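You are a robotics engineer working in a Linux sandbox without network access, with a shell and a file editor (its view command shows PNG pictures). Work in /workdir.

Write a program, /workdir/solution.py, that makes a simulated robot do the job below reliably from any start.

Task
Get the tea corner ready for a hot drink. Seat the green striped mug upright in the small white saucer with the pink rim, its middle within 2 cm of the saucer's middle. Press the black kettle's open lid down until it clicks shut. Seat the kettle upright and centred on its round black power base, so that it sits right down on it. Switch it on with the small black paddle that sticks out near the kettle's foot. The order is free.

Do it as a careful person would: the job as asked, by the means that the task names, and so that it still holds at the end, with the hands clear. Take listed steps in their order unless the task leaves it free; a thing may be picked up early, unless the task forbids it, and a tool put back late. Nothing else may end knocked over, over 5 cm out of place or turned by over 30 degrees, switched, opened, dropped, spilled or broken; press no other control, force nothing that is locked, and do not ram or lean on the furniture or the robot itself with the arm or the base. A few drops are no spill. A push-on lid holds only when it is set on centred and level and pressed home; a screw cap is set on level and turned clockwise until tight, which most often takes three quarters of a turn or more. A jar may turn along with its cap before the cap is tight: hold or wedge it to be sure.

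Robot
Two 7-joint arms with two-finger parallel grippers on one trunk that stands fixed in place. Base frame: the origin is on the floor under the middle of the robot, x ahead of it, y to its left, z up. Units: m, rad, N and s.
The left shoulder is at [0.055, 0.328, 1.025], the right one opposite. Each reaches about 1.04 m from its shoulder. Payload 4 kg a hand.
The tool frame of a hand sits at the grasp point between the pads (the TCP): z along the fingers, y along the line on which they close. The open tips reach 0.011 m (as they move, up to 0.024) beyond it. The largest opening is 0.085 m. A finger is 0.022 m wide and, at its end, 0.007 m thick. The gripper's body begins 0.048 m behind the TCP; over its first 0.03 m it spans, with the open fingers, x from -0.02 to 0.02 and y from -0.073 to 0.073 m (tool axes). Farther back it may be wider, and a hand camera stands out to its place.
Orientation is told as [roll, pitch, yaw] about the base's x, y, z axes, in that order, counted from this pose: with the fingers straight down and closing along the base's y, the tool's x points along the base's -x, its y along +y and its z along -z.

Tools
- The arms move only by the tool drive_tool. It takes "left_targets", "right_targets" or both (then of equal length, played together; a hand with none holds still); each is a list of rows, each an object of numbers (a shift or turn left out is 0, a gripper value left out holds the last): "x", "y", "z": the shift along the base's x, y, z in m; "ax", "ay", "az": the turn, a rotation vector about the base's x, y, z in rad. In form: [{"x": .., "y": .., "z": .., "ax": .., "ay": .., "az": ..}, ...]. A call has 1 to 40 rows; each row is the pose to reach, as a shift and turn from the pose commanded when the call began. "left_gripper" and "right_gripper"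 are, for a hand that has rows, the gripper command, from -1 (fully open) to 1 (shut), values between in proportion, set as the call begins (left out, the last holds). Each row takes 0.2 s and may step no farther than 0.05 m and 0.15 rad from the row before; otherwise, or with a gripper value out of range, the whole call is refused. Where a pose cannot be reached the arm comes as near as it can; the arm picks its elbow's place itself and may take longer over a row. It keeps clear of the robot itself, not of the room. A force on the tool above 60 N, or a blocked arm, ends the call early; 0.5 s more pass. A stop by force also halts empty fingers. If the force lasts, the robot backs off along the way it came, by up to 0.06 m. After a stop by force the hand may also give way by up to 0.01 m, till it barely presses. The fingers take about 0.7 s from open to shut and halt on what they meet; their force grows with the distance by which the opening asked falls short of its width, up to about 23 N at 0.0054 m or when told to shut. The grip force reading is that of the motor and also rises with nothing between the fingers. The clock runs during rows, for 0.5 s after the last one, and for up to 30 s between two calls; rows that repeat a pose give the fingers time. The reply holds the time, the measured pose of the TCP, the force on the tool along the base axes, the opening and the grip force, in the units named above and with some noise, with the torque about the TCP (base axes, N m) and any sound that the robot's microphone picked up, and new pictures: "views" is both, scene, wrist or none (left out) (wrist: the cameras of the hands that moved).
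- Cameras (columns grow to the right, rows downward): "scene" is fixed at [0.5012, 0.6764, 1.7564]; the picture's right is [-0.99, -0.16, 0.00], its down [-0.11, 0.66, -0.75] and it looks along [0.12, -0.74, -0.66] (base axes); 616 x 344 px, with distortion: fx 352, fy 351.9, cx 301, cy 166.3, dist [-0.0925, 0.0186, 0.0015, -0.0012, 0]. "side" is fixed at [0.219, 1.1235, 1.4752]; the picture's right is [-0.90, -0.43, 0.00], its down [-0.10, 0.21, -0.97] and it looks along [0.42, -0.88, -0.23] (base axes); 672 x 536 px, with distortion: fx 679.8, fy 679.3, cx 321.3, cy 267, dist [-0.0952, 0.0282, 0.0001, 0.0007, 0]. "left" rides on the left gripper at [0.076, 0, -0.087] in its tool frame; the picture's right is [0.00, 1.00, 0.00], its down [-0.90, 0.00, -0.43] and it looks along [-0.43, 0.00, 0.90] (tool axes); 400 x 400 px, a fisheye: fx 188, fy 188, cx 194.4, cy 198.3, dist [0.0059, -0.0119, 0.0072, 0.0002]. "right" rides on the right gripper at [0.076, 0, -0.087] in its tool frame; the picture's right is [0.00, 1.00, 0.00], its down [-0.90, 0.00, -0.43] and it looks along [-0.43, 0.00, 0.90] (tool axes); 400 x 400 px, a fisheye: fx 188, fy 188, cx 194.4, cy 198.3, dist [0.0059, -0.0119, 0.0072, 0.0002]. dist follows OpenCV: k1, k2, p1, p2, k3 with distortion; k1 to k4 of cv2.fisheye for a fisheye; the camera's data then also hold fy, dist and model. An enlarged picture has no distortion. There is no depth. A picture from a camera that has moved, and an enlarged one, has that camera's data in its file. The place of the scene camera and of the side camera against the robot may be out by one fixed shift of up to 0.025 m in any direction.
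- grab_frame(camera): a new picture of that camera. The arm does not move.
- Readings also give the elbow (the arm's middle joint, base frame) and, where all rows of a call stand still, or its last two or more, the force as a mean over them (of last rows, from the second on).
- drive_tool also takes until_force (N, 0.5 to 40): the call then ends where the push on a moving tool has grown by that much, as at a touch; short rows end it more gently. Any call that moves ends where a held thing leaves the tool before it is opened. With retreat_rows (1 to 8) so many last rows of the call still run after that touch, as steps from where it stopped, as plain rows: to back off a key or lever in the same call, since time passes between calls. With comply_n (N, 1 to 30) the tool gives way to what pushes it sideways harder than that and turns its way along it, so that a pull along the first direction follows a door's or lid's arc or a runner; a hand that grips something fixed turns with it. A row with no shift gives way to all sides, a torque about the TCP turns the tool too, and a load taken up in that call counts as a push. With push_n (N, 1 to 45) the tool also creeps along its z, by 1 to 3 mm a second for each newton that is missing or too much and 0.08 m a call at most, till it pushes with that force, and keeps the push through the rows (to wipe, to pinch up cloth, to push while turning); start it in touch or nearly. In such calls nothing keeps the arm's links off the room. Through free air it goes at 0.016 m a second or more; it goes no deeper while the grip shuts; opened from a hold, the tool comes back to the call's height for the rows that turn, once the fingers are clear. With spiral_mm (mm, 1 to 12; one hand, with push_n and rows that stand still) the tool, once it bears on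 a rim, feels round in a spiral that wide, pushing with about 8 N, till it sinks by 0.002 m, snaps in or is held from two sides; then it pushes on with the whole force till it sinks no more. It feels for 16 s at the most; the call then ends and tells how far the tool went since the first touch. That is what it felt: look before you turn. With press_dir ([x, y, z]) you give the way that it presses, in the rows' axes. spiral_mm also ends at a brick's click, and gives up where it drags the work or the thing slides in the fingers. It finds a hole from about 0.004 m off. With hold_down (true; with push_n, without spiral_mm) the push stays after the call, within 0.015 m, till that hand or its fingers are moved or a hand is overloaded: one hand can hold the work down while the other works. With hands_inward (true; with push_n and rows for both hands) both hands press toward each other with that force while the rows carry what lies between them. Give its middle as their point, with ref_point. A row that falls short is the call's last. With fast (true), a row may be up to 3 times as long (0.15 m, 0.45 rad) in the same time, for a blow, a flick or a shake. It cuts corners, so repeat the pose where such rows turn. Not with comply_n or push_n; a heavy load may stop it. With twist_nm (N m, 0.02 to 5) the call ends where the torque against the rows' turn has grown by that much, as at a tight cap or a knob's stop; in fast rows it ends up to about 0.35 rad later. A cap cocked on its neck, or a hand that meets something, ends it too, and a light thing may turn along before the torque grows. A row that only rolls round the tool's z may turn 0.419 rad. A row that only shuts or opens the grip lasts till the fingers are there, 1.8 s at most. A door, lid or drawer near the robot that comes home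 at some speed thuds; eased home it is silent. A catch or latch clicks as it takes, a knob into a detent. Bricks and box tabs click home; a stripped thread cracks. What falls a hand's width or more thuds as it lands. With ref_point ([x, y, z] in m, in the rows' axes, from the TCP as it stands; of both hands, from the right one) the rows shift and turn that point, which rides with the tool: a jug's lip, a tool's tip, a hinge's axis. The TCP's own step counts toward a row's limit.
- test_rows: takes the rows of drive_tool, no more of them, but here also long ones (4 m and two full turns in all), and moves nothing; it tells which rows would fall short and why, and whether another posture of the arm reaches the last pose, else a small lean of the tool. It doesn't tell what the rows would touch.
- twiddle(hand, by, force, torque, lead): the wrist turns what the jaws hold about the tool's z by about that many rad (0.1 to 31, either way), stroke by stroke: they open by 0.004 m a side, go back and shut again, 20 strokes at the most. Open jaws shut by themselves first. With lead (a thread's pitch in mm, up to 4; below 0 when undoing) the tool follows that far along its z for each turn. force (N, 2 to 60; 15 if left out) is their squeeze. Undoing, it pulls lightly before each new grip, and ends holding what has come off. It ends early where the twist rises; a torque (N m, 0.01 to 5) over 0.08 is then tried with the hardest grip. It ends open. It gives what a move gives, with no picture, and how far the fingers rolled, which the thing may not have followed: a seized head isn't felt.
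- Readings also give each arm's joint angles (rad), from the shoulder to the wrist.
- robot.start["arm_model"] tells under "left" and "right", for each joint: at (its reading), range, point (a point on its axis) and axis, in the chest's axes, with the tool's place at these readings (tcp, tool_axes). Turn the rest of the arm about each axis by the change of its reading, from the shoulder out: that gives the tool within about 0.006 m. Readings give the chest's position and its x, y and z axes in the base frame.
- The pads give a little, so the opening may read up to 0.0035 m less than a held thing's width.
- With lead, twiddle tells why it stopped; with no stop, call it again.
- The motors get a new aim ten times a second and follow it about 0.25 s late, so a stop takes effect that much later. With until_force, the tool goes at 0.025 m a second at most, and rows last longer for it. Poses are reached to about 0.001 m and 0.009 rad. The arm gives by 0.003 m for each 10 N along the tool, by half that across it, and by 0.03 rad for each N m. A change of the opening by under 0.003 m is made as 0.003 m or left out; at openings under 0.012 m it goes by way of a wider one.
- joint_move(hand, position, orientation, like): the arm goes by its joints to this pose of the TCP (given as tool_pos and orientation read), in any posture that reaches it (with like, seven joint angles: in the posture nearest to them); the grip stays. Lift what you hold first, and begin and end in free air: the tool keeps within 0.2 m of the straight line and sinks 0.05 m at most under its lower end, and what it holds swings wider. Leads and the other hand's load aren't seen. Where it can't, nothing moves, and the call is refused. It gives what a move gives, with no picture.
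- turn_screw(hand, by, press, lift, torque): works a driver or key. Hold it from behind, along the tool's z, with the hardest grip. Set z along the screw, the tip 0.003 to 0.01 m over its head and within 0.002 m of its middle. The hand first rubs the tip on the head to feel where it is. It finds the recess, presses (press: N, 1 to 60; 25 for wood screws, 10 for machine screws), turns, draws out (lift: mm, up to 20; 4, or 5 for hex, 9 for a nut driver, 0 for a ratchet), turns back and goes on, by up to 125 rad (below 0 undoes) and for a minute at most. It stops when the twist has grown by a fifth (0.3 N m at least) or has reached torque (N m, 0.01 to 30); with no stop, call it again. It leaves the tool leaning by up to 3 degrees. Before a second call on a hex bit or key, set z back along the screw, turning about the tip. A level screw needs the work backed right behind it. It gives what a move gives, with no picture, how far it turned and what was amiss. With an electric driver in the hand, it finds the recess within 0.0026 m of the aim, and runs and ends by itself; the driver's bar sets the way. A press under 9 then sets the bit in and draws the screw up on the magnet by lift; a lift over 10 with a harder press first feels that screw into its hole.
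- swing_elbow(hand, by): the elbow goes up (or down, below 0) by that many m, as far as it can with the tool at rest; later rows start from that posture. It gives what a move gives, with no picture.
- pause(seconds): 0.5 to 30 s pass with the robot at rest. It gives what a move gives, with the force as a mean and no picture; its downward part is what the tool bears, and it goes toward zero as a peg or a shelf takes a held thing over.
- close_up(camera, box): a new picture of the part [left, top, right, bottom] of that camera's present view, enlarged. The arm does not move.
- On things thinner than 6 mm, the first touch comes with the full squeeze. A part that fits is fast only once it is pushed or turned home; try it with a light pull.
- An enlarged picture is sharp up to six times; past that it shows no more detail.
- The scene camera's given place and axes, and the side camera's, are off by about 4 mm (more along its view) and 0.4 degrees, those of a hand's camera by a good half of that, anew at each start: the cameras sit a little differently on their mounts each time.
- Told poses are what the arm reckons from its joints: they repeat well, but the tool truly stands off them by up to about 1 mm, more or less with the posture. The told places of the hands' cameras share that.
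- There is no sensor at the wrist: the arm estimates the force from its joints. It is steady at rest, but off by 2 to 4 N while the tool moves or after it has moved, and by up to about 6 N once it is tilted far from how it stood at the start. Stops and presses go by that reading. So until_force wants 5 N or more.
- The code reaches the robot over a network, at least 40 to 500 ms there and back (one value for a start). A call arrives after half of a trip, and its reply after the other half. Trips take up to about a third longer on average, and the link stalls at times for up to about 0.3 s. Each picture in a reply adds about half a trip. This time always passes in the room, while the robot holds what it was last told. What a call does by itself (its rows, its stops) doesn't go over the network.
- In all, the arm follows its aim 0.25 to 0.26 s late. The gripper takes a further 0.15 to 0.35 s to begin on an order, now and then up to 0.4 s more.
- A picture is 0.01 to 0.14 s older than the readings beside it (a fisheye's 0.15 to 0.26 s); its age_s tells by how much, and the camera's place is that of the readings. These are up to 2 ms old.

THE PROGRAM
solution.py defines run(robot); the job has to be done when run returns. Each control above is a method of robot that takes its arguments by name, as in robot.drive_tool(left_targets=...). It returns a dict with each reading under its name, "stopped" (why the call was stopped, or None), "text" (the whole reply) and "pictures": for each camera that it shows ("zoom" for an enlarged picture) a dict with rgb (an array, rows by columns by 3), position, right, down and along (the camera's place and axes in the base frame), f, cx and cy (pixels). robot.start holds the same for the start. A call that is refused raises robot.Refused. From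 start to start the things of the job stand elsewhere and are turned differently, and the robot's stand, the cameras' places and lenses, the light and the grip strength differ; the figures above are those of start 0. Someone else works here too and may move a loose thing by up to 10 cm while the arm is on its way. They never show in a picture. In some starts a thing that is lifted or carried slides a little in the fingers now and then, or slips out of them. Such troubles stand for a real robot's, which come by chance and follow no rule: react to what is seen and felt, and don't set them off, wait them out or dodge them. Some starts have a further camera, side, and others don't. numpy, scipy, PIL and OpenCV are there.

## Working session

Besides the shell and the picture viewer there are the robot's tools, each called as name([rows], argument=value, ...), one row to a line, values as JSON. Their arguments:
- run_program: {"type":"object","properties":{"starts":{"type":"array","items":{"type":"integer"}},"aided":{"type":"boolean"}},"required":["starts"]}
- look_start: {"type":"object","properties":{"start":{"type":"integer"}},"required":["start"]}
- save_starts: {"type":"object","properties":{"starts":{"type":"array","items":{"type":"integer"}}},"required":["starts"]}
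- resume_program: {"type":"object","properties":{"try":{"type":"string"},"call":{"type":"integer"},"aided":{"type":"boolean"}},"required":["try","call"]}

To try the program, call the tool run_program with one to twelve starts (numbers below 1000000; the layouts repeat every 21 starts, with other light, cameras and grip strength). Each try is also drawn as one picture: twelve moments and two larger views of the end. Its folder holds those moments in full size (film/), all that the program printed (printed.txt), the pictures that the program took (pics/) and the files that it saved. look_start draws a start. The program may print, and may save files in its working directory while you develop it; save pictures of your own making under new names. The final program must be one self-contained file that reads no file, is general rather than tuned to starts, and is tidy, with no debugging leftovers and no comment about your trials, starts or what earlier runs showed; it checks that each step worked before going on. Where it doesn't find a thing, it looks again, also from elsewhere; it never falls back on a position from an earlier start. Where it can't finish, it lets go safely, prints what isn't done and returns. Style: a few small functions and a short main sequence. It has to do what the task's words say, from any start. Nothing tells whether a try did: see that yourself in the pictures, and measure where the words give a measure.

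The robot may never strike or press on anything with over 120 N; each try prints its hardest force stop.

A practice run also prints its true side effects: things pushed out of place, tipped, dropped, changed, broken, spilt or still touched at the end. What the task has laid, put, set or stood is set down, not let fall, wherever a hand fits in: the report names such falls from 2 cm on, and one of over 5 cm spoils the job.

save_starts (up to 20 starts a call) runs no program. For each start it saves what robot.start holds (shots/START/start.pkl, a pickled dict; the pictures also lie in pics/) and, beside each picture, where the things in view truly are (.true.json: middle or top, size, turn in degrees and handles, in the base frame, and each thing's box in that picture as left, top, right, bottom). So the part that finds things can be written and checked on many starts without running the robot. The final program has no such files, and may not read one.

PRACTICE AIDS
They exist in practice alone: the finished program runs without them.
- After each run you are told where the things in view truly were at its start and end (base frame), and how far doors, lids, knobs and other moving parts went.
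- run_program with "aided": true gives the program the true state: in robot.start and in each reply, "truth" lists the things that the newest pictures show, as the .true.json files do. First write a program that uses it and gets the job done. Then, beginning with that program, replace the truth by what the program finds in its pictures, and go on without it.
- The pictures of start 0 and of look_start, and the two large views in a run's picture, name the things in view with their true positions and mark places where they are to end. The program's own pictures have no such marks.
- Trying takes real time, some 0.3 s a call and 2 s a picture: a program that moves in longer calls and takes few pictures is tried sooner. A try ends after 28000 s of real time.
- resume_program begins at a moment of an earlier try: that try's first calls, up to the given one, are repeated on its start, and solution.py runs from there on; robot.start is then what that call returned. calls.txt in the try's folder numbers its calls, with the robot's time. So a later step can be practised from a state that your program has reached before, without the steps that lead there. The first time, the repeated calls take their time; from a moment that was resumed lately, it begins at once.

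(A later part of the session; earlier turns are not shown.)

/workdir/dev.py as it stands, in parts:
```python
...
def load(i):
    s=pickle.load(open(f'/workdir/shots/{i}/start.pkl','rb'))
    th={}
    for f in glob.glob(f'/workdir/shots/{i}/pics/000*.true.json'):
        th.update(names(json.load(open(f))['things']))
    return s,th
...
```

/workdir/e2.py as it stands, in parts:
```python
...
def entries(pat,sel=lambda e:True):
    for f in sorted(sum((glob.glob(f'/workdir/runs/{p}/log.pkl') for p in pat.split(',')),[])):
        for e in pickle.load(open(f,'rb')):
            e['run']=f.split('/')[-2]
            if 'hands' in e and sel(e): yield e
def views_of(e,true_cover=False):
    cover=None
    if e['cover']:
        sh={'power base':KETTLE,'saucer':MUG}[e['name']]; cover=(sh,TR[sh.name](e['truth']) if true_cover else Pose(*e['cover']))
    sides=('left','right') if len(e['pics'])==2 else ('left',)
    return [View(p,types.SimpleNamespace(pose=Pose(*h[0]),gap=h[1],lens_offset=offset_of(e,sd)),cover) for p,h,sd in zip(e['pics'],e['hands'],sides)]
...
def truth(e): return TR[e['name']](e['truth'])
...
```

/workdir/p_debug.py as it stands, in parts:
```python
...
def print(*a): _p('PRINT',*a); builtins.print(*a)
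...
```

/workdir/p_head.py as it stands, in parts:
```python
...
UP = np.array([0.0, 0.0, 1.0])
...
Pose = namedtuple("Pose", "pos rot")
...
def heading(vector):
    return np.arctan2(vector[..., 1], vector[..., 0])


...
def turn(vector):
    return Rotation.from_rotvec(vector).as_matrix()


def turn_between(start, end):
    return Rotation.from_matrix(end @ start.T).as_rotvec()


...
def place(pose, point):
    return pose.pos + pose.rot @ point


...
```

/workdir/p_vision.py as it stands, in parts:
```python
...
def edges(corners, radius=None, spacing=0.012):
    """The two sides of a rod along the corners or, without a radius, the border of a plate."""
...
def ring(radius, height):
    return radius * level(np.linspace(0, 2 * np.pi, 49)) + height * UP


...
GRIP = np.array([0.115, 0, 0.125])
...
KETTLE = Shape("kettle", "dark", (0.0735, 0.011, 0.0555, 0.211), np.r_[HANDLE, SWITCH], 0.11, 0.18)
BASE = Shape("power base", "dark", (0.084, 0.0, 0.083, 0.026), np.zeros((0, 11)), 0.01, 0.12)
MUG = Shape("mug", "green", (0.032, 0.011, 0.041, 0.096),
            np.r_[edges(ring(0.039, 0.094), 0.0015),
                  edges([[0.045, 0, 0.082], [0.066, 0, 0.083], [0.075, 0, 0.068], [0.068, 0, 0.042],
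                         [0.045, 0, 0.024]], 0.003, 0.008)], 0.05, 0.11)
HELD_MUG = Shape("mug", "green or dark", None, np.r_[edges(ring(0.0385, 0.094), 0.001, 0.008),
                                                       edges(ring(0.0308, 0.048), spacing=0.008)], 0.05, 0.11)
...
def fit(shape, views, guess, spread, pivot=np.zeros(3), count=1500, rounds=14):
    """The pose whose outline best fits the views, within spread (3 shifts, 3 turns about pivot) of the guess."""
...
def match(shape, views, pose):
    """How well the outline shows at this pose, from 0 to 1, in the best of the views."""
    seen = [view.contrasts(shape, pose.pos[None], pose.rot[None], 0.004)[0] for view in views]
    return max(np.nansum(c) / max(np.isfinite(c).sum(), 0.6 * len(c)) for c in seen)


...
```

```bash
cd /workdir && sed -i 's/(0.084, 0.0, 0.083, 0.026)/(0.085, 0.001, 0.085, 0.026)/' p_vision.py && cat > t24.py <<'E'
from e2 import *
if sys.argv[1]=='k':
  es=pickle.load(open('v/k.pkl','rb')); R={}
  for i,e in enumerate(es):
    t=truth(e)
    if 'held' not in e['tag']: continue
    vs=views_of(e); h=Pose(*e['hands'][1][0]); gap=e['hands'][1][1]; k=Pose(*e['at'])
    wedge=np.arccos(min(1,0.0222/np.hypot(gap,0.0262)))-np.arctan2(0.0262,gap)
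    rot=k.rot@turn([0,np.arcsin(abs(k.rot[:,2]@h.rot[:,1]))-wedge,0]); s='%3d %s'%(i,e['run'][4:])
    for name,q in(('wedge',fit(KETTLE,vs,Pose(h.pos-rot@GRIP,rot),[0.006,0.02,0.035,0.03,0.01,0.2],GRIP,count=3000)),
                  ('free',fit(KETTLE,vs,Pose(h.pos-k.rot@GRIP,k.rot),[0.006,0.02,0.04,0.06,0.15,0.2],GRIP,count=5000,rounds=16)),
                  ('free2',fit(KETTLE,vs,Pose(h.pos-k.rot@GRIP,k.rot),[0.006,0.02,0.04,0.02,0.15,0.2],GRIP,count=5000,rounds=16))):
        d=(q.pos-t.pos)*1000; s+=' | %14s %18s %.2f'%(d.round(0),np.degrees(turn_between(t.rot,q.rot)@t.rot).round(1),match(KETTLE,vs,q))
        R.setdefault((np.linalg.norm(vs[0].eye-t.pos)<.5,name),[]).append([np.linalg.norm(d[:2]),d[2],np.degrees(np.linalg.norm(turn_between(t.rot,q.rot)[:2]))])
    print(s)
  for k,v in sorted(R.items()): print(k,np.sqrt(np.mean(np.square(v),0)).round(1),np.max(v,0).round(1))
else:
  for e in entries('014*',lambda e:'see_held_mug' in e['tag']):
    t=truth(e); vs=views_of(e); h=Pose(*e['hands'][0][0]); tl=e['truth']['green mug']['tilt']
    g=Pose(h.pos-.068*UP,t.rot); q=fit(HELD_MUG,vs,g,[0.01,0.01,0.04,0.15,0.15,0],.094*UP,count=3000)
    a=turn(UP*heading(h.rot[:,2])); mid=place(q,.048*UP)-place(t,.048*UP)
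    print(e['run'],e['n'],'true slide',((t.pos-g.pos)@a*1000).round(0),'tilt',tl,'mid err',(mid@a*1000).round(1),'lean',np.degrees(turn_between(t.rot,q.rot)@a).round(1),'m %.2f'%match(HELD_MUG,vs,q))
E
export OMP_NUM_THREADS=1; (python3 t24.py k > v/o1.txt &  python3 t24.py m > v/o2.txt; wait); cat v/o1.txt v/o2.txt
```

```text
  4 start21 |  [-0.  3.  1.]   [-1.3 -0.3  0.1] 0.60 |     [1. 3. 2.]   [-1.1  0.5  0.1] 0.61 |     [1. 2. 2.]   [-1.   0.6  0.2] 0.60
  5 start21 |  [-3. -6.  1.]   [ 0.6  0.2 -2. ] 0.53 |  [-1. -5.  1.]   [ 0.5  0.4 -2. ] 0.55 |  [-2. -3.  2.]   [-0.4  0.3 -1.2] 0.53
  6 start21 |  [ 2. -1.  1.]   [ 0.6  0.4 -0.5] 0.58 |  [ 3. -0.  1.]   [-0.6  0.4 -1.6] 0.60 |  [ 3. -1.  1.]   [-0.3  0.6 -1.4] 0.61
  7 start21 |  [ 2. -3.  2.]   [ 0.7  1.  -1.3] 0.59 |  [ 1. -3.  1.]   [ 0.7  0.3 -1.3] 0.57 |  [ 2. -2.  1.]   [ 0.4  0.4 -1. ] 0.60
  8 start21 |  [ 4. -0.  1.]   [-0.3  1.  -0.7] 0.62 |  [ 3. -1.  1.]   [-0.2  0.7 -1. ] 0.62 |  [ 2. -1.  1.]   [ 0.8  0.4 -0.6] 0.61
 15 start38 |  [-0.  3. -1.]   [ 0.1 -0.2 -0.5] 0.48 |  [ 1.  3. -1.]   [-0.2 -0.3 -0.2] 0.50 |  [ 0.  2. -1.]   [ 0.2 -0.  -0.4] 0.48
 16 start38 |  [-3.  2.  1.]   [-0.5  0.5 -0.9] 0.48 |  [-5.  1.  3.]   [ 2.1 -0.9 -1.7] 0.47 |  [-3.  1.  1.]   [-0.3  0.7 -0.7] 0.47
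 17 start38 |     [1. 1. 1.]   [-0.9  0.6 -1.5] 0.58 |     [2. 1. 1.]   [-0.5  1.1 -1. ] 0.58 |     [1. 0. 1.]   [-0.5  0.9 -1.3] 0.58
 18 start38 |  [-1. -2. -0.]   [ 1.6  0.5 -1. ] 0.61 |  [-1. -4. -0.]   [ 2.2  0.6 -1.2] 0.63 |     [0. 1. 1.]      [0.5 0.7 0. ] 0.60
 19 start38 |  [-2. -3. -0.]   [ 1.5  0.2 -1.2] 0.62 |  [-1. -4. -0.]   [ 1.4  0.5 -1.3] 0.62 |  [-1. -5. -1.]   [ 1.9  0.7 -1.5] 0.64
 20 start38 |  [-1. -2.  0.]   [ 1.2  0.7 -0.4] 0.58 |  [-1. -1. -0.]   [ 0.9  0.2 -0.4] 0.57 |  [-0. -2.  0.]   [ 1.2  0.8 -0.5] 0.59
 21 start38 |  [-1. -2.  0.]   [ 0.9  0.4 -0.6] 0.63 |  [-1. -2. -0.]   [ 0.8  0.1 -1. ] 0.63 |  [-1. -3.  0.]   [ 1.3  0.5 -0.9] 0.64
 39 start25 |  [-1. -3. -3.]   [ 1.5 -1.6 -1.7] 0.51 |  [-0. -0.  1.]   [ 0.3 -0.4  0.5] 0.57 |  [-0. -5.  3.]   [ 2.1 -1.4 -0.6] 0.52
 40 start25 |     [1. 1. 1.]   [-0.1  0.2 -0.1] 0.60 |     [2. 3. 3.]   [-0.9  0.7  1. ] 0.63 |  [ 0. -1.  4.]   [ 0.6 -0.3  0.2] 0.62
 57 start26 |     [4. 0. 1.]   [ 1.2 -0.  -0. ] 0.61 |     [7. 4. 3.]      [2.  1.6 1.6] 0.60 |     [3. 4. 2.]      [0.5 1.  1. ] 0.62
 58 start26 |  [ 5. -1.  1.]   [ 1.4 -0.1  0.1] 0.65 |     [9. 4. 4.]      [2.2 2.1 1.1] 0.67 |     [8. 4. 3.]      [1.2 1.8 1.4] 0.70
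 59 start26 |     [4. 1. 1.]      [0.9 0.2 0.2] 0.72 |     [3. 4. 2.]      [0.5 1.  0.6] 0.70 |     [3. 4. 2.]      [0.4 1.  0.8] 0.70
 60 start26 |     [3. 1. 1.]   [ 0.3 -0.1  0. ] 0.64 |     [4. 3. 2.]      [0.6 0.8 0.9] 0.63 |     [5. 4. 3.]      [1.7 1.4 1.7] 0.64
 67 start29 |  [-0. -1.  2.]   [ 0.1  0.1 -0.3] 0.59 |  [ 0. -0.  3.]   [ 0.   0.5 -0.1] 0.59 |  [ 1. -3.  3.]   [ 1.   0.5 -0.6] 0.59
 68 start29 |  [ 2. -5.  4.]   [ 0.7  1.2 -0.9] 0.59 |     [2. 2. 4.]   [-1.   0.9  0.8] 0.62 |  [ 2. -1.  4.]      [0.1 1.1 0.3] 0.61
 69 start29 |  [ 2. -1.  2.]      [0.2 0.7 0.6] 0.61 |  [ 1. -0.  2.]   [-0.6  0.3 -0.4] 0.63 |  [ 1. -3.  2.]   [ 0.8  0.7 -0.1] 0.62
 70 start29 |  [ 2. -0.  2.]      [0.2 0.9 0.9] 0.67 |     [1. 2. 2.]   [-0.9  0.2  0.6] 0.68 |  [-0. -2.  1.]   [ 0.8 -0.2  0.3] 0.68
 83 start33 |  [ 1. -2.  2.]      [0.  0.3 0.9] 0.60 |     [3. 3. 4.]   [-1.8  1.2  0.8] 0.60 |  [ 2. -5.  2.]      [1.4 0.2 0.9] 0.60
 84 start33 |  [-0. -3.  2.]   [-0.1 -0.2  0.2] 0.67 |  [ 1. -1.  3.]   [-0.7  0.5  0.6] 0.68 |  [ 1. -3.  2.]   [-0.3  0.4  0.3] 0.68
 85 start33 |  [ 1. -5.  3.]   [ 0.2  0.4 -0.2] 0.55 |  [-1.  1.  1.]   [-0.8 -0.9  0.5] 0.58 |  [-3. -1.  1.]   [ 0.2 -1.2  1.2] 0.59
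 86 start33 |  [-0.  2.  1.]   [-1.5 -0.6  0.4] 0.64 |  [-2.  2. -0.]   [-1.2 -1.5  0.7] 0.62 |  [-2.  2. -0.]   [-1.  -1.5  0.9] 0.62
 93 start40 |  [ 3. -4.  3.]   [ 0.8  0.6 -0.5] 0.65 |     [3. 0. 4.]   [-1.7  0.8 -1.3] 0.64 |  [ 2. -6.  3.]   [ 1.   0.3 -1.2] 0.64
 94 start40 |  [ 2. -1.  2.]   [-0.9 -0.1  0.1] 0.64 |  [ 1. -1.  1.]   [-0.8 -0.3 -0.2] 0.65 |  [ 0. -4.  1.]   [ 0.1 -0.4 -0.8] 0.67
 95 start40 |  [ 2. -1.  2.]   [-0.6 -0.1 -0.7] 0.57 |  [ 1. -4.  1.]   [ 0.5 -0.2 -0.8] 0.54 |  [ 1. -3.  1.]   [ 0.2 -0.4 -0.8] 0.54
 96 start40 |  [ 2. -2.  3.]   [-0.7  0.4 -1.3] 0.55 |  [ 2. -2.  3.]   [-0.6  0.3 -1.3] 0.55 |  [ 3. -1.  3.]   [-0.6  0.5 -0.8] 0.55
 97 start40 |  [ 1. -3.  1.]      [1.1 0.1 0.2] 0.59 |  [ 0. -1.  1.]   [ 0.1 -0.6 -0.1] 0.59 |     [0. 3. 1.]   [-1.  -1.   0.3] 0.58
 98 start40 |  [ 2. -4.  2.]   [-0.2  0.3 -1.2] 0.56 |     [2. 6. 1.]   [-2.7 -0.9 -0.4] 0.56 |  [ 3. -1.  2.]   [-1.1  0.2 -0.8] 0.57
 99 start40 |  [ 2. -2.  2.]   [-0.2  0.1 -0.6] 0.57 |     [1. 1. 2.]   [-0.6 -0.4  0.1] 0.56 |     [1. 3. 1.]   [-1.1 -0.6  0.6] 0.54
(np.False_, 'free') [4.5 2.8 1.6] [9.4 4.4 3. ]
(np.False_, 'free2') [4.4 2.4 1.2] [8.7 3.6 2.5]
(np.False_, 'wedge') [3.9 2.  1. ] [7.  3.7 2.2]
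(np.True_, 'free') [3.2 1.4 1.3] [6.3 2.7 2.8]
(np.True_, 'free2') [3.3 1.5 1.2] [6.5 2.9 2.2]
(np.True_, 'wedge') [3.  1.6 1. ] [4.9 2.9 1.7]
014_start23 114 true slide [-1.  0. -1.] tilt 0 mid err [-0.4  0.4  0.4] lean [1.  1.3 0. ] m 0.63
014_start23 120 true slide [ 1. -0. -2.] tilt 3 mid err [-1.   1.2  2. ] lean [-0.3 -3.   0. ] m 0.63
014_start23 122 true slide [-1.  1. -1.] tilt 0 mid err [-0.5  0.6  0. ] lean [0.7 1.  0. ] m 0.67
014_start25 136 true slide [-4. -0.  0.] tilt 0 mid err [-2.1 -0.3 -4.6] lean [0.9 6.4 0. ] m 0.62
014_start25 142 true slide [-4.  0.  0.] tilt 2 mid err [-1.2 -0.9 -1.5] lean [0.8 2.2 0. ] m 0.66
014_start25 144 true slide [-3. -1.  1.] tilt 0 mid err [-0.6 -0.3 -1.7] lean [ 0.6  0.2 -0. ] m 0.68
014_start26 127 true slide [-3. -1. -0.] tilt 0 mid err [ 0.2  1.3 -1.1] lean [-0.8  1.6 -0. ] m 0.64
014_start26 133 true slide [-2.  0.  0.] tilt 2 mid err [ 0.3  1.7 -0.3] lean [ 2.8  0.2 -0. ] m 0.65
014_start26 135 true slide [-1. -0. -0.] tilt 3 mid err [-0.2  0.7  0.3] lean [-0.4 -2.6 -0. ] m 0.71
014_start29 140 true slide [  5.   0. -37.] tilt 3 mid err [-1.  1.  3.] lean [ 0.2 -4.2  0. ] m 0.91
014_start29 146 true slide [ -2.   2. -32.] tilt 5 mid err [-0.8  0.9  0.4] lean [ 1.5  2.5 -0. ] m 0.91
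014_start29 148 true slide [ -0.   1. -35.] tilt 2 mid err [-0.7  0.7  1.7] lean [ 0.5  0.3 -0. ] m 0.92
014_start29 202 true slide [ 1. -0. -1.] tilt 0 mid err [-2.2  1.1  0.4] lean [-0.4  0.5 -0. ] m 0.71
014_start29 210 true slide [ 0. -0. -1.] tilt 0 mid err [-1.7  0.7 -1.1] lean [1.8 1.7 0. ] m 0.71
014_start29 212 true slide [ 1.  0. -0.] tilt 1 mid err [-2.2 -0.1 -0.5] lean [-0.9  1.  -0. ] m 0.73
014_start33 102 true slide [ 0.  1. -0.] tilt 0 mid err [-1.8 -1.2 -0.1] lean [-1.1  1.2  0. ] m 0.67
014_start33 108 true slide [ 0.  0. -1.] tilt 1 mid err [-1.2 -0.3 -0.9] lean [-0.2  1.6 -0. ] m 0.67
014_start33 110 true slide [ 0.  0. -1.] tilt 1 mid err [-1.2 -0.9 -0.9] lean [ 0.2  1.6 -0. ] m 0.68
014_start40 126 true slide [-1.  0. -1.] tilt 0 mid err [-0.7  0.7  1.4] lean [1.  1.2 0. ] m 0.64
014_start40 132 true slide [-1. -0.  0.] tilt 1 mid err [-3.8  1.4  0.2] lean [0.5 8.5 0. ] m 0.64
014_start40 134 true slide [-1. -0. -1.] tilt 1 mid err [-2.   0.1 -0.9] lean [ 0.2  4.7 -0. ] m 0.68
```

```bash
cd /workdir && cat > t25.py <<'E'
from e2 import *
RIM=edges(ring(0.0385, 0.094), 0.001, 0.008)
SH={'mug':MUG,'rimG':HELD_MUG._replace(cue='green',edges=RIM),'rimGD':HELD_MUG._replace(edges=RIM),'both':HELD_MUG}; R={}
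for e in entries('014*',lambda e:'see_held_mug' in e['tag']):
    t=truth(e); vs=views_of(e); h=Pose(*e['hands'][0][0]); tl=e['truth']['green mug']['tilt']
    g=Pose(h.pos-.068*UP,t.rot); a=turn(UP*heading(h.rot[:,2])); s='%s %d tilt %d'%(e['run'][4:],e['n'],tl)
    for k,sh in SH.items():
        q=fit(sh,vs,g,[0.012,0.012,0.045,0,0,0],count=3000); d=(q.pos-t.pos)@a*1000; s+=' | %16s %.2f'%(d.round(1),match(sh,vs,q)); R.setdefault(k,[]).append(d)
    print(s)
for k,v in R.items(): print(k,np.mean(v,0).round(1),np.std(v,0).round(1))
E
python3 t25.py
```

```text
start23 114 tilt 0 | [ 1.3 -0.  -3.9] 0.26 |    [0.1 0.4 0.4] 0.50 | [-0.   0.4  0.7] 0.52 | [-0.2  0.4  1.5] 0.63
start23 120 tilt 3 | [-0.6  0.5 -3.1] 0.25 | [-3.1  1.   2.6] 0.51 | [-3.   1.2  2.5] 0.52 | [-1.1  1.1 -0.3] 0.67
start23 122 tilt 0 | [ 0.6  0.4 -3.6] 0.26 | [ 0.1  0.5 -0.4] 0.50 | [-0.4  0.5  0.5] 0.52 | [-0.4  0.6  0.8] 0.67
start25 136 tilt 0 | [ 0.9 -1.1 -6.2] 0.26 | [-0.8 -0.8 -1.1] 0.51 | [ 0.7 -0.8 -3.9] 0.52 | [-0.8 -0.5 -0.4] 0.61
start25 142 tilt 2 | [ 2.1 -1.3 -8.2] 0.26 | [ 1.7 -1.5 -5.7] 0.51 | [ 1.4 -1.3 -4.9] 0.52 | [-1.2 -0.8  0.1] 0.66
start25 144 tilt 0 | [ 0.4 -0.8 -6.1] 0.23 | [-0.5 -0.7 -1.9] 0.49 | [ 1.1 -0.5 -5.6] 0.54 | [-0.6 -0.3 -1.2] 0.68
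start26 127 tilt 0 | [ 1.3  1.1 -3.7] 0.26 |    [0.1 1.3 0.7] 0.50 |    [0.1 1.2 0.4] 0.52 |    [0.5 1.1 0.1] 0.62
start26 133 tilt 2 | [ 0.7  0.1 -3. ] 0.26 | [-0.   0.   0.5] 0.50 | [-0.   0.2  0.3] 0.52 |    [0.3 0.7 0.3] 0.64
start26 135 tilt 3 | [ 1.3  0.8 -6.1] 0.27 | [-2.2  0.9  1.4] 0.51 | [-2.2  0.9  1.2] 0.52 | [-0.6  0.8 -1.4] 0.71
start29 140 tilt 3 | [-4.1  0.1  0.3] 0.36 | [-4.1  0.4  2.6] 0.69 | [-3.5  0.6  2.1] 0.73 | [-3.2  0.4  1.3] 0.88
start29 146 tilt 5 | [ 0.3 -0.  -1.6] 0.33 | [ 0.7 -0.4  0.3] 0.67 | [ 1.3 -0.2 -0.1] 0.75 |    [0.3 0.1 0.4] 0.90
start29 148 tilt 2 | [-1.1 -0.4 -0.2] 0.33 | [-0.8  0.2  1.4] 0.68 | [-0.5  0.4  1.4] 0.73 | [-0.7  0.4  2. ] 0.92
start29 202 tilt 0 | [-1.8  0.5 -2.3] 0.26 | [-2.9  1.1  2.2] 0.50 | [-2.7  1.2  1.8] 0.51 | [-2.2  1.   1.1] 0.69
start29 210 tilt 0 | [ 0.5  0.9 -4.5] 0.27 | [-1.7  0.4  1. ] 0.52 | [-1.6  0.6  0.3] 0.54 | [-1.6  0.7  0.3] 0.70
start29 212 tilt 1 | [-1.2  0.3 -3. ] 0.25 | [-2.6  0.1  1.1] 0.53 | [-2.5  0.1  0.7] 0.53 | [-2.1  0.1  0.2] 0.72
start33 102 tilt 0 | [-0.8 -0.5 -2.6] 0.28 | [-1.  -0.6 -0.7] 0.54 | [-1.  -0.5 -0.6] 0.55 | [-1.9 -1.   1. ] 0.65
start33 108 tilt 1 | [-0.6 -0.4 -2.1] 0.28 | [-1.1 -0.4  0.3] 0.54 | [ 0.1 -0.3 -1.9] 0.58 | [-1.1 -0.4  0.4] 0.65
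start33 110 tilt 1 | [-0.8 -0.9 -2.6] 0.27 | [-0.  -0.8 -2. ] 0.56 | [-0.  -0.6 -2. ] 0.58 | [-1.2 -0.9  0.5] 0.65
start40 126 tilt 0 | [ 0.5  1.1 -0.9] 0.27 | [-0.8  0.3  2.5] 0.52 | [-0.7  0.5  2.3] 0.55 | [-0.8  0.8  2.6] 0.62
start40 132 tilt 1 | [-0.   0.5 -1.4] 0.26 | [-1.2  0.8  2.7] 0.51 |    [-1.  1.  2.] 0.55 | [-0.9  0.5  2. ] 0.66
start40 134 tilt 1 | [ 0.4 -0.2 -2.5] 0.26 | [-1.7 -0.5  2.9] 0.51 | [-1.8 -0.1  3.1] 0.52 | [-1.3  0.3  2.3] 0.65
mug [-0.   0.  -3.2] [1.3 0.7 2.1]
rimG [-1.   0.1  0.5] [1.3 0.7 2. ]
rimGD [-0.8  0.2  0. ] [1.4 0.7 2.3]
both [-1.   0.2  0.6] [0.9 0.6 1. ]
```

```bash
cd /workdir && cat mk.sh && cat p_head.py && cat p_vision.py
```

```text
cd /workdir; cat p_head.py p_vision.py p_hand.py p_job.py > final.py
if [ "$1" = final ]; then cp final.py solution.py; else cat final.py p_debug.py > solution.py; fi
python3 -c "import ast;ast.parse(open('/workdir/solution.py').read())"; wc -l final.py
"""Get the tea corner ready: shut the kettle, seat it, switch it on, and put the mug in its saucer."""
from collections import namedtuple

import cv2
import numpy as np
from scipy.ndimage import map_coordinates
from scipy.optimize import least_squares
from scipy.spatial.transform import Rotation

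rad = np.radians
UP = np.array([0.0, 0.0, 1.0])
COUNTER = 0.945
RANDOM = np.random.default_rng(0)

Pose = namedtuple("Pose", "pos rot")


class Trouble(Exception):
    """A step could not be carried out."""


# ---------------------------------------------------------------- geometry

def level(angle):
    return np.stack([np.cos(angle), np.sin(angle), np.zeros_like(angle)], -1)


def heading(vector):
    return np.arctan2(vector[..., 1], vector[..., 0])


def wrap(angle):
    return (angle + np.pi) % (2 * np.pi) - np.pi


def turn(vector):
    return Rotation.from_rotvec(vector).as_matrix()


def turn_between(start, end):
    return Rotation.from_matrix(end @ start.T).as_rotvec()


def facing(azimuth, tilt):
    """Tool axes with the fingers pointing along azimuth, tilted down, and the camera on top."""
    z = level(azimuth) * np.cos(tilt) - UP * np.sin(tilt)
    x = level(azimuth) * np.sin(tilt) + UP * np.cos(tilt)
    return np.c_[x, np.cross(z, x), z]


def place(pose, point):
    return pose.pos + pose.rot @ point


def yaw(pose):
    return heading(pose.rot[:, 0])


def lean(pose):
    return np.arccos(min(pose.rot[2, 2], 1.0))


def apart(a, b):
    return np.linalg.norm((a.pos - b.pos)[:2])


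# ---------------------------------------------------------------- shapes of the things
# Each thing's frame has its origin under the middle of its foot, and x toward its handle.
# An edge is a row of: point, tangent, outward hint, radius, and how deep the thing is behind it.

def edges(corners, radius=None, spacing=0.012):
    """The two sides of a rod along the corners or, without a radius, the border of a plate."""
    corners = np.asarray(corners, float)
    run = np.r_[0, np.cumsum(np.linalg.norm(np.diff(corners, axis=0), axis=1))]
    marks = np.linspace(0, run[-1], round(run[-1] / spacing) + 1)
    path = np.array([np.interp(marks, run, axis) for axis in corners.T]).T
    points, tangents = (path[1:] + path[:-1]) / 2, np.diff(path, axis=0) / marks[1]
    ones = np.ones((len(points), 1))
    if radius is None:
        return np.c_[points, tangents, points - points.mean(0), 0 * ones, ones]
    return np.vstack([np.c_[points, way * tangents, 0 * points, radius * ones, radius * ones] for way in (1, -1)])


def ring(radius, height):
    return radius * level(np.linspace(0, 2 * np.pi, 49)) + height * UP


def cone_edges(eyes, r0, z0, r1, z1, count=14):
    """The outline of an upright, cut-off cone, as seen from each of the eyes."""
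    slope = (r1 - r0) / (z1 - z0)
    front, eye_height = heading(eyes)[:, None], eyes[:, 2:]
    half = np.arccos(np.clip((r0 + slope * (eye_height - z0)) / np.hypot(eyes[:, :1], eyes[:, 1:2]), -1, 1))
    arc = np.linspace(-0.95, 0.95, count)
    rise = np.linspace(0.04, 0.96, int((z1 - z0) / 0.01))
    top = np.where(eye_height > z1, front + np.pi + arc * (np.pi - half), front + arc * half)
    out = level(np.hstack([front + arc * half, top, front - half + 0 * rise, front + half + 0 * rise]))
    share = np.r_[0 * arc, 0 * arc + 1, rise, rise][:, None]
    points = out * (r0 + share * (r1 - r0)) + UP * (z0 + share * (z1 - z0))
    tangents = np.where(share % 1 == 0, np.cross(UP, out) * np.where(share, 1, half[..., None] / 2), UP + slope * out)
    ones = np.ones_like(points[..., :1])
    return np.concatenate([points, tangents, points - UP * (z0 + z1) / 2, 0 * ones, ones], -1)


def behind_cone(points, rays, r0, z0, r1, z1):
    """Which points are hidden by an upright cone, given the rays from the eye to them."""
    rays = rays / np.linalg.norm(rays[..., :2], axis=-1, keepdims=True)
    past_axis = (points * rays)[..., :2].sum(-1)
    chord = min(r0, r1) ** 2 - (points[..., :2] ** 2).sum(-1) + past_axis ** 2
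    past_wall = past_axis - np.sqrt(np.abs(chord))
    return (chord > 0) & (past_wall > 0.015) & (points[..., 2] - past_wall * rays[..., 2] < z1)


def on_lid(points, opening):
    """Points of the shut lid, swung open about its hinge."""
    return HINGE + (np.asarray(points) - HINGE) @ turn([0, opening, 0]).T


Shape = namedtuple("Shape", "name cue cone edges middle size")

HINGE = np.array([0.059, 0, 0.209])
LID_OPEN = rad(82)
KNOB = np.array([-0.012, 0, 0.239])
GRIP = np.array([0.115, 0, 0.125])
PADDLE = turn(UP * rad(-60))
SEAT_HEIGHT = 0.016

HANDLE = edges([[0.071, 0, 0.1885], [0.0925, 0, 0.189], [0.105, 0, 0.182], [0.1105, 0, 0.173], [0.1125, 0, 0.162],
                [0.1185, 0, 0.075], [0.1155, 0, 0.062], [0.1045, 0, 0.0505], [0.081, 0, 0.043]], 0.0098)
SWITCH = edges(np.array([[0.097, -0.013, 0.022], [0.1225, -0.013, 0.022], [0.1225, 0.013, 0.022],
                         [0.097, 0.013, 0.022]]) @ PADDLE.T, spacing=0.004)
LID = edges(on_lid(np.maximum(ring(0.058, 0.209), [-0.041, -1, 0]), LID_OPEN))

OPEN_KETTLE = Shape("kettle", "dark", (0.0735, 0.011, 0.056, 0.206), np.r_[HANDLE, SWITCH, LID], 0.16, 0.2)
KETTLE = Shape("kettle", "dark", (0.0735, 0.011, 0.0555, 0.211), np.r_[HANDLE, SWITCH], 0.11, 0.18)
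BASE = Shape("power base", "dark", (0.085, 0.001, 0.085, 0.026), np.zeros((0, 11)), 0.01, 0.12)
MUG = Shape("mug", "green", (0.032, 0.011, 0.041, 0.096),
            np.r_[edges(ring(0.039, 0.094), 0.0015),
                  edges([[0.045, 0, 0.082], [0.066, 0, 0.083], [0.075, 0, 0.068], [0.068, 0, 0.042],
                         [0.045, 0, 0.024]], 0.003, 0.008)], 0.05, 0.11)
HELD_MUG = Shape("mug", "green or dark", None, np.r_[edges(ring(0.0385, 0.094), 0.001, 0.008),
                                                       edges(ring(0.0308, 0.048), spacing=0.008)], 0.05, 0.11)
SAUCER = Shape("saucer", "pink", None, edges(ring(0.0495, 0.021), 0.001), 0.02, 0.09)


# ---------------------------------------------------------------- seeing

CLEARLY_SEEN = 0.33
FINGER_HOLES = np.array([[0.0195, way * y, z] for way in (1, -1) for y, z in ((0.0296, -0.0579), (0.0240, -0.0645))])


def project(picture, rays):
    """Columns and rows of rays given in the camera's axes."""
    x, y, z = np.moveaxis(rays, -1, 0)
    scale = 1 / np.maximum(z, 1e-3)
    if "dist" in picture:
        aside = np.hypot(x, y) + 1e-9
        angle = np.arctan2(aside, z)
        scale = angle * np.polyval([*picture["dist"][::-1], 1], angle ** 2) / aside
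    return (np.float32(picture["cx"] + picture["f"] * x * scale),
            np.float32(picture["cy"] + picture.get("fy", picture["f"]) * y * scale))


def camera_pose(picture):
    return Pose(picture["position"], np.c_[picture["right"], picture["down"], picture["along"]])


def lens_offset(picture, tool):
    """How far a hand's camera sits off its told place (tool axes), going by the holes in the open fingers."""
    grey = cv2.GaussianBlur(picture["rgb"].mean(2), (0, 0), 1)
    holes = cv2.GaussianBlur(1 - grey / (cv2.morphologyEx(grey, cv2.MORPH_CLOSE, np.ones((9, 9))) + 1), (0, 0), 1)
    eye, axes = camera_pose(picture)
    offsets = 0.0004 * (np.indices((61, 61, 61)).reshape(3, -1).T - 30)
    columns, rows = project(picture, ((FINGER_HOLES - offsets[:, None]) @ tool.rot.T + tool.pos - eye) @ axes)
    return offsets[map_coordinates(holes, [rows, columns], order=1).prod(1).argmax()]


class View:
    """A picture of a hand's camera, without that hand's fingers and without the cover, a shape and its pose."""

    def __init__(self, picture, hand, cover=None):
        self.picture, (told, self.axes) = picture, camera_pose(picture)
        self.eye = told + hand.pose.rot @ hand.lens_offset
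        rgb = picture["rgb"].astype(np.float32)
        usable = self.clear_of_fingers(hand) & (self.clear_of(*cover) if cover else True)
        grey = rgb.mean(2)
        usual = np.percentile(grey[usable] if usable.any() else grey, 60) + 1
        green = (rgb[..., 1] - rgb[..., 0]) / (grey + 0.3 * usual)
        dark = -np.minimum(grey / usual, 1) / 0.3
        cues = {"dark": dark, "green": green / 0.07, "pink": -green / 0.04, "green or dark": green / 0.07 + dark}
        self.cues = {name: np.float32(np.where(usable, cue, np.nan)) for name, cue in cues.items()}

    def clear_of_fingers(self, hand):
        rows, columns = np.indices(self.picture["rgb"].shape[:2])
        flat = np.stack([columns - self.picture["cx"], rows - self.picture["cy"]], -1) / self.picture["f"]
        off = np.linalg.norm(flat, axis=-1) + 1e-9
        angle = off if "dist" in self.picture else np.arctan(off)
        rays = np.dstack([flat, off / np.tan(angle)]) @ self.axes.T @ hand.pose.rot
        clear = angle < 1.06
        for below_camera in (0.063, 0.076, 0.089):
            way = below_camera / np.maximum(-rays[..., 0], 1e-6)
            behind_tips, aside = 0.114 - 0.15 * hand.gap - way * rays[..., 2], abs(way * rays[..., 1]) - hand.gap / 2
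            finger = (behind_tips > 0) & (aside > -0.003 - np.maximum(behind_tips - 0.035, 0) * 0.5)
            clear &= ~(finger & (aside < 0.014 + 0.9 * behind_tips) | (behind_tips > 0.06))
        return clear

    def clear_of(self, shape, pose):
        r0, z0, r1, z1 = shape.cone
        body = np.r_[ring(r0 + 0.003, z0 - 0.005), ring(r1 + 0.003, z1)] @ pose.rot.T + pose.pos
        hull = cv2.convexHull(np.int32(project(self.picture, (body - self.eye) @ self.axes)).T.clip(-9999, 9999))
        return cv2.fillConvexPoly(np.ones(self.picture["rgb"].shape[:2], np.uint8), hull, 0) > 0

    def contrasts(self, shape, pos, rot, width):
        """For each pose and edge: how much more of the shape's cue lies inside than width (m) outside."""
        eyes = np.einsum("ni,nij->nj", self.eye - pos, rot)
        rows = np.broadcast_to(shape.edges, (len(pos), *shape.edges.shape))
        if shape.cone:
            rows = np.concatenate([cone_edges(eyes, *shape.cone), rows], 1)
        rays, radius, depth = rows[..., :3] - eyes[:, None], rows[..., 9:10], rows[..., 10:]
        normals, distance = np.cross(rows[..., 3:6], rays), np.linalg.norm(rays, axis=-1, keepdims=True)
        breadth = np.linalg.norm(normals, axis=-1, keepdims=True) + 1e-12
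        normals /= breadth
        normals[(normals * rows[..., 6:9]).sum(-1) < 0] *= -1
        pixel = distance / self.picture["f"]
        reach = np.maximum(width, 1.2 * pixel)
        blur = np.mean(reach / pixel) / 2
        cue = cv2.GaussianBlur(self.cues[shape.cue], (2 * int(blur + 1) + 1,) * 2, blur)
        to_camera = rot.swapaxes(1, 2) @ self.axes
        inside, outside = (cv2.remap(cue, *project(self.picture, (rays + shift * normals) @ to_camera),
                                     cv2.INTER_LINEAR, borderValue=np.nan)
                           for shift in (radius - np.minimum(reach, depth), radius + reach))
        hidden = (breadth < 0.35 * distance)[..., 0]
        if shape.cone:
            hidden |= behind_cone(rows[..., :3], rays, *shape.cone)
        return np.where(hidden, np.nan, np.maximum(np.tanh(inside - outside), -0.2))


def fit(shape, views, guess, spread, pivot=np.zeros(3), count=1500, rounds=14):
    """The pose whose outline best fits the views, within spread (3 shifts, 3 turns about pivot) of the guess."""
    def poses(changes):
        rot = guess.rot @ turn(changes[:, 3:])
        return guess.pos + (pivot + changes[:, :3]) @ guess.rot.T - rot @ pivot, rot

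    spread = np.array(spread, float)
    changes = spread * RANDOM.uniform(-1, 1, (count, 6))
    for step in 0.75 ** np.arange(rounds):
        score = sum(np.nansum(view.contrasts(shape, *poses(changes), 0.01 * step), 1)
                    / np.linalg.norm(view.eye - guess.pos) ** 2 for view in views)
        best = changes[np.argsort(-score)[:15]]
        jitter = step * np.minimum(spread / 2, [0.012] * 3 + [0.06, 0.06, 0.15]) * RANDOM.normal(size=(180, 6))
        changes = np.r_[best, np.clip(np.repeat(best, 12, 0) + jitter, -spread, spread)]
    return Pose(*(part[0] for part in poses(best)))


def match(shape, views, pose):
    """How well the outline shows at this pose, from 0 to 1, in the best of the views."""
    seen = [view.contrasts(shape, pose.pos[None], pose.rot[None], 0.004)[0] for view in views]
    return max(np.nansum(c) / max(np.isfinite(c).sum(), 0.6 * len(c)) for c in seen)


def locate(shape, views, near, reach, count=8000):
    """The best upright pose within reach (x and y) of a place."""
    pose = fit(shape, views, Pose(near, np.eye(3)), [*reach, 0, 0, 0, np.pi], count=count, rounds=8)
    pose = fit(shape, views, pose, [0.01, 0.01, 0, 0, 0, np.pi], rounds=6)
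    return fit(shape, views, pose, [0.015, 0.015, 0, 0, 0, 0.2], count=300)
```

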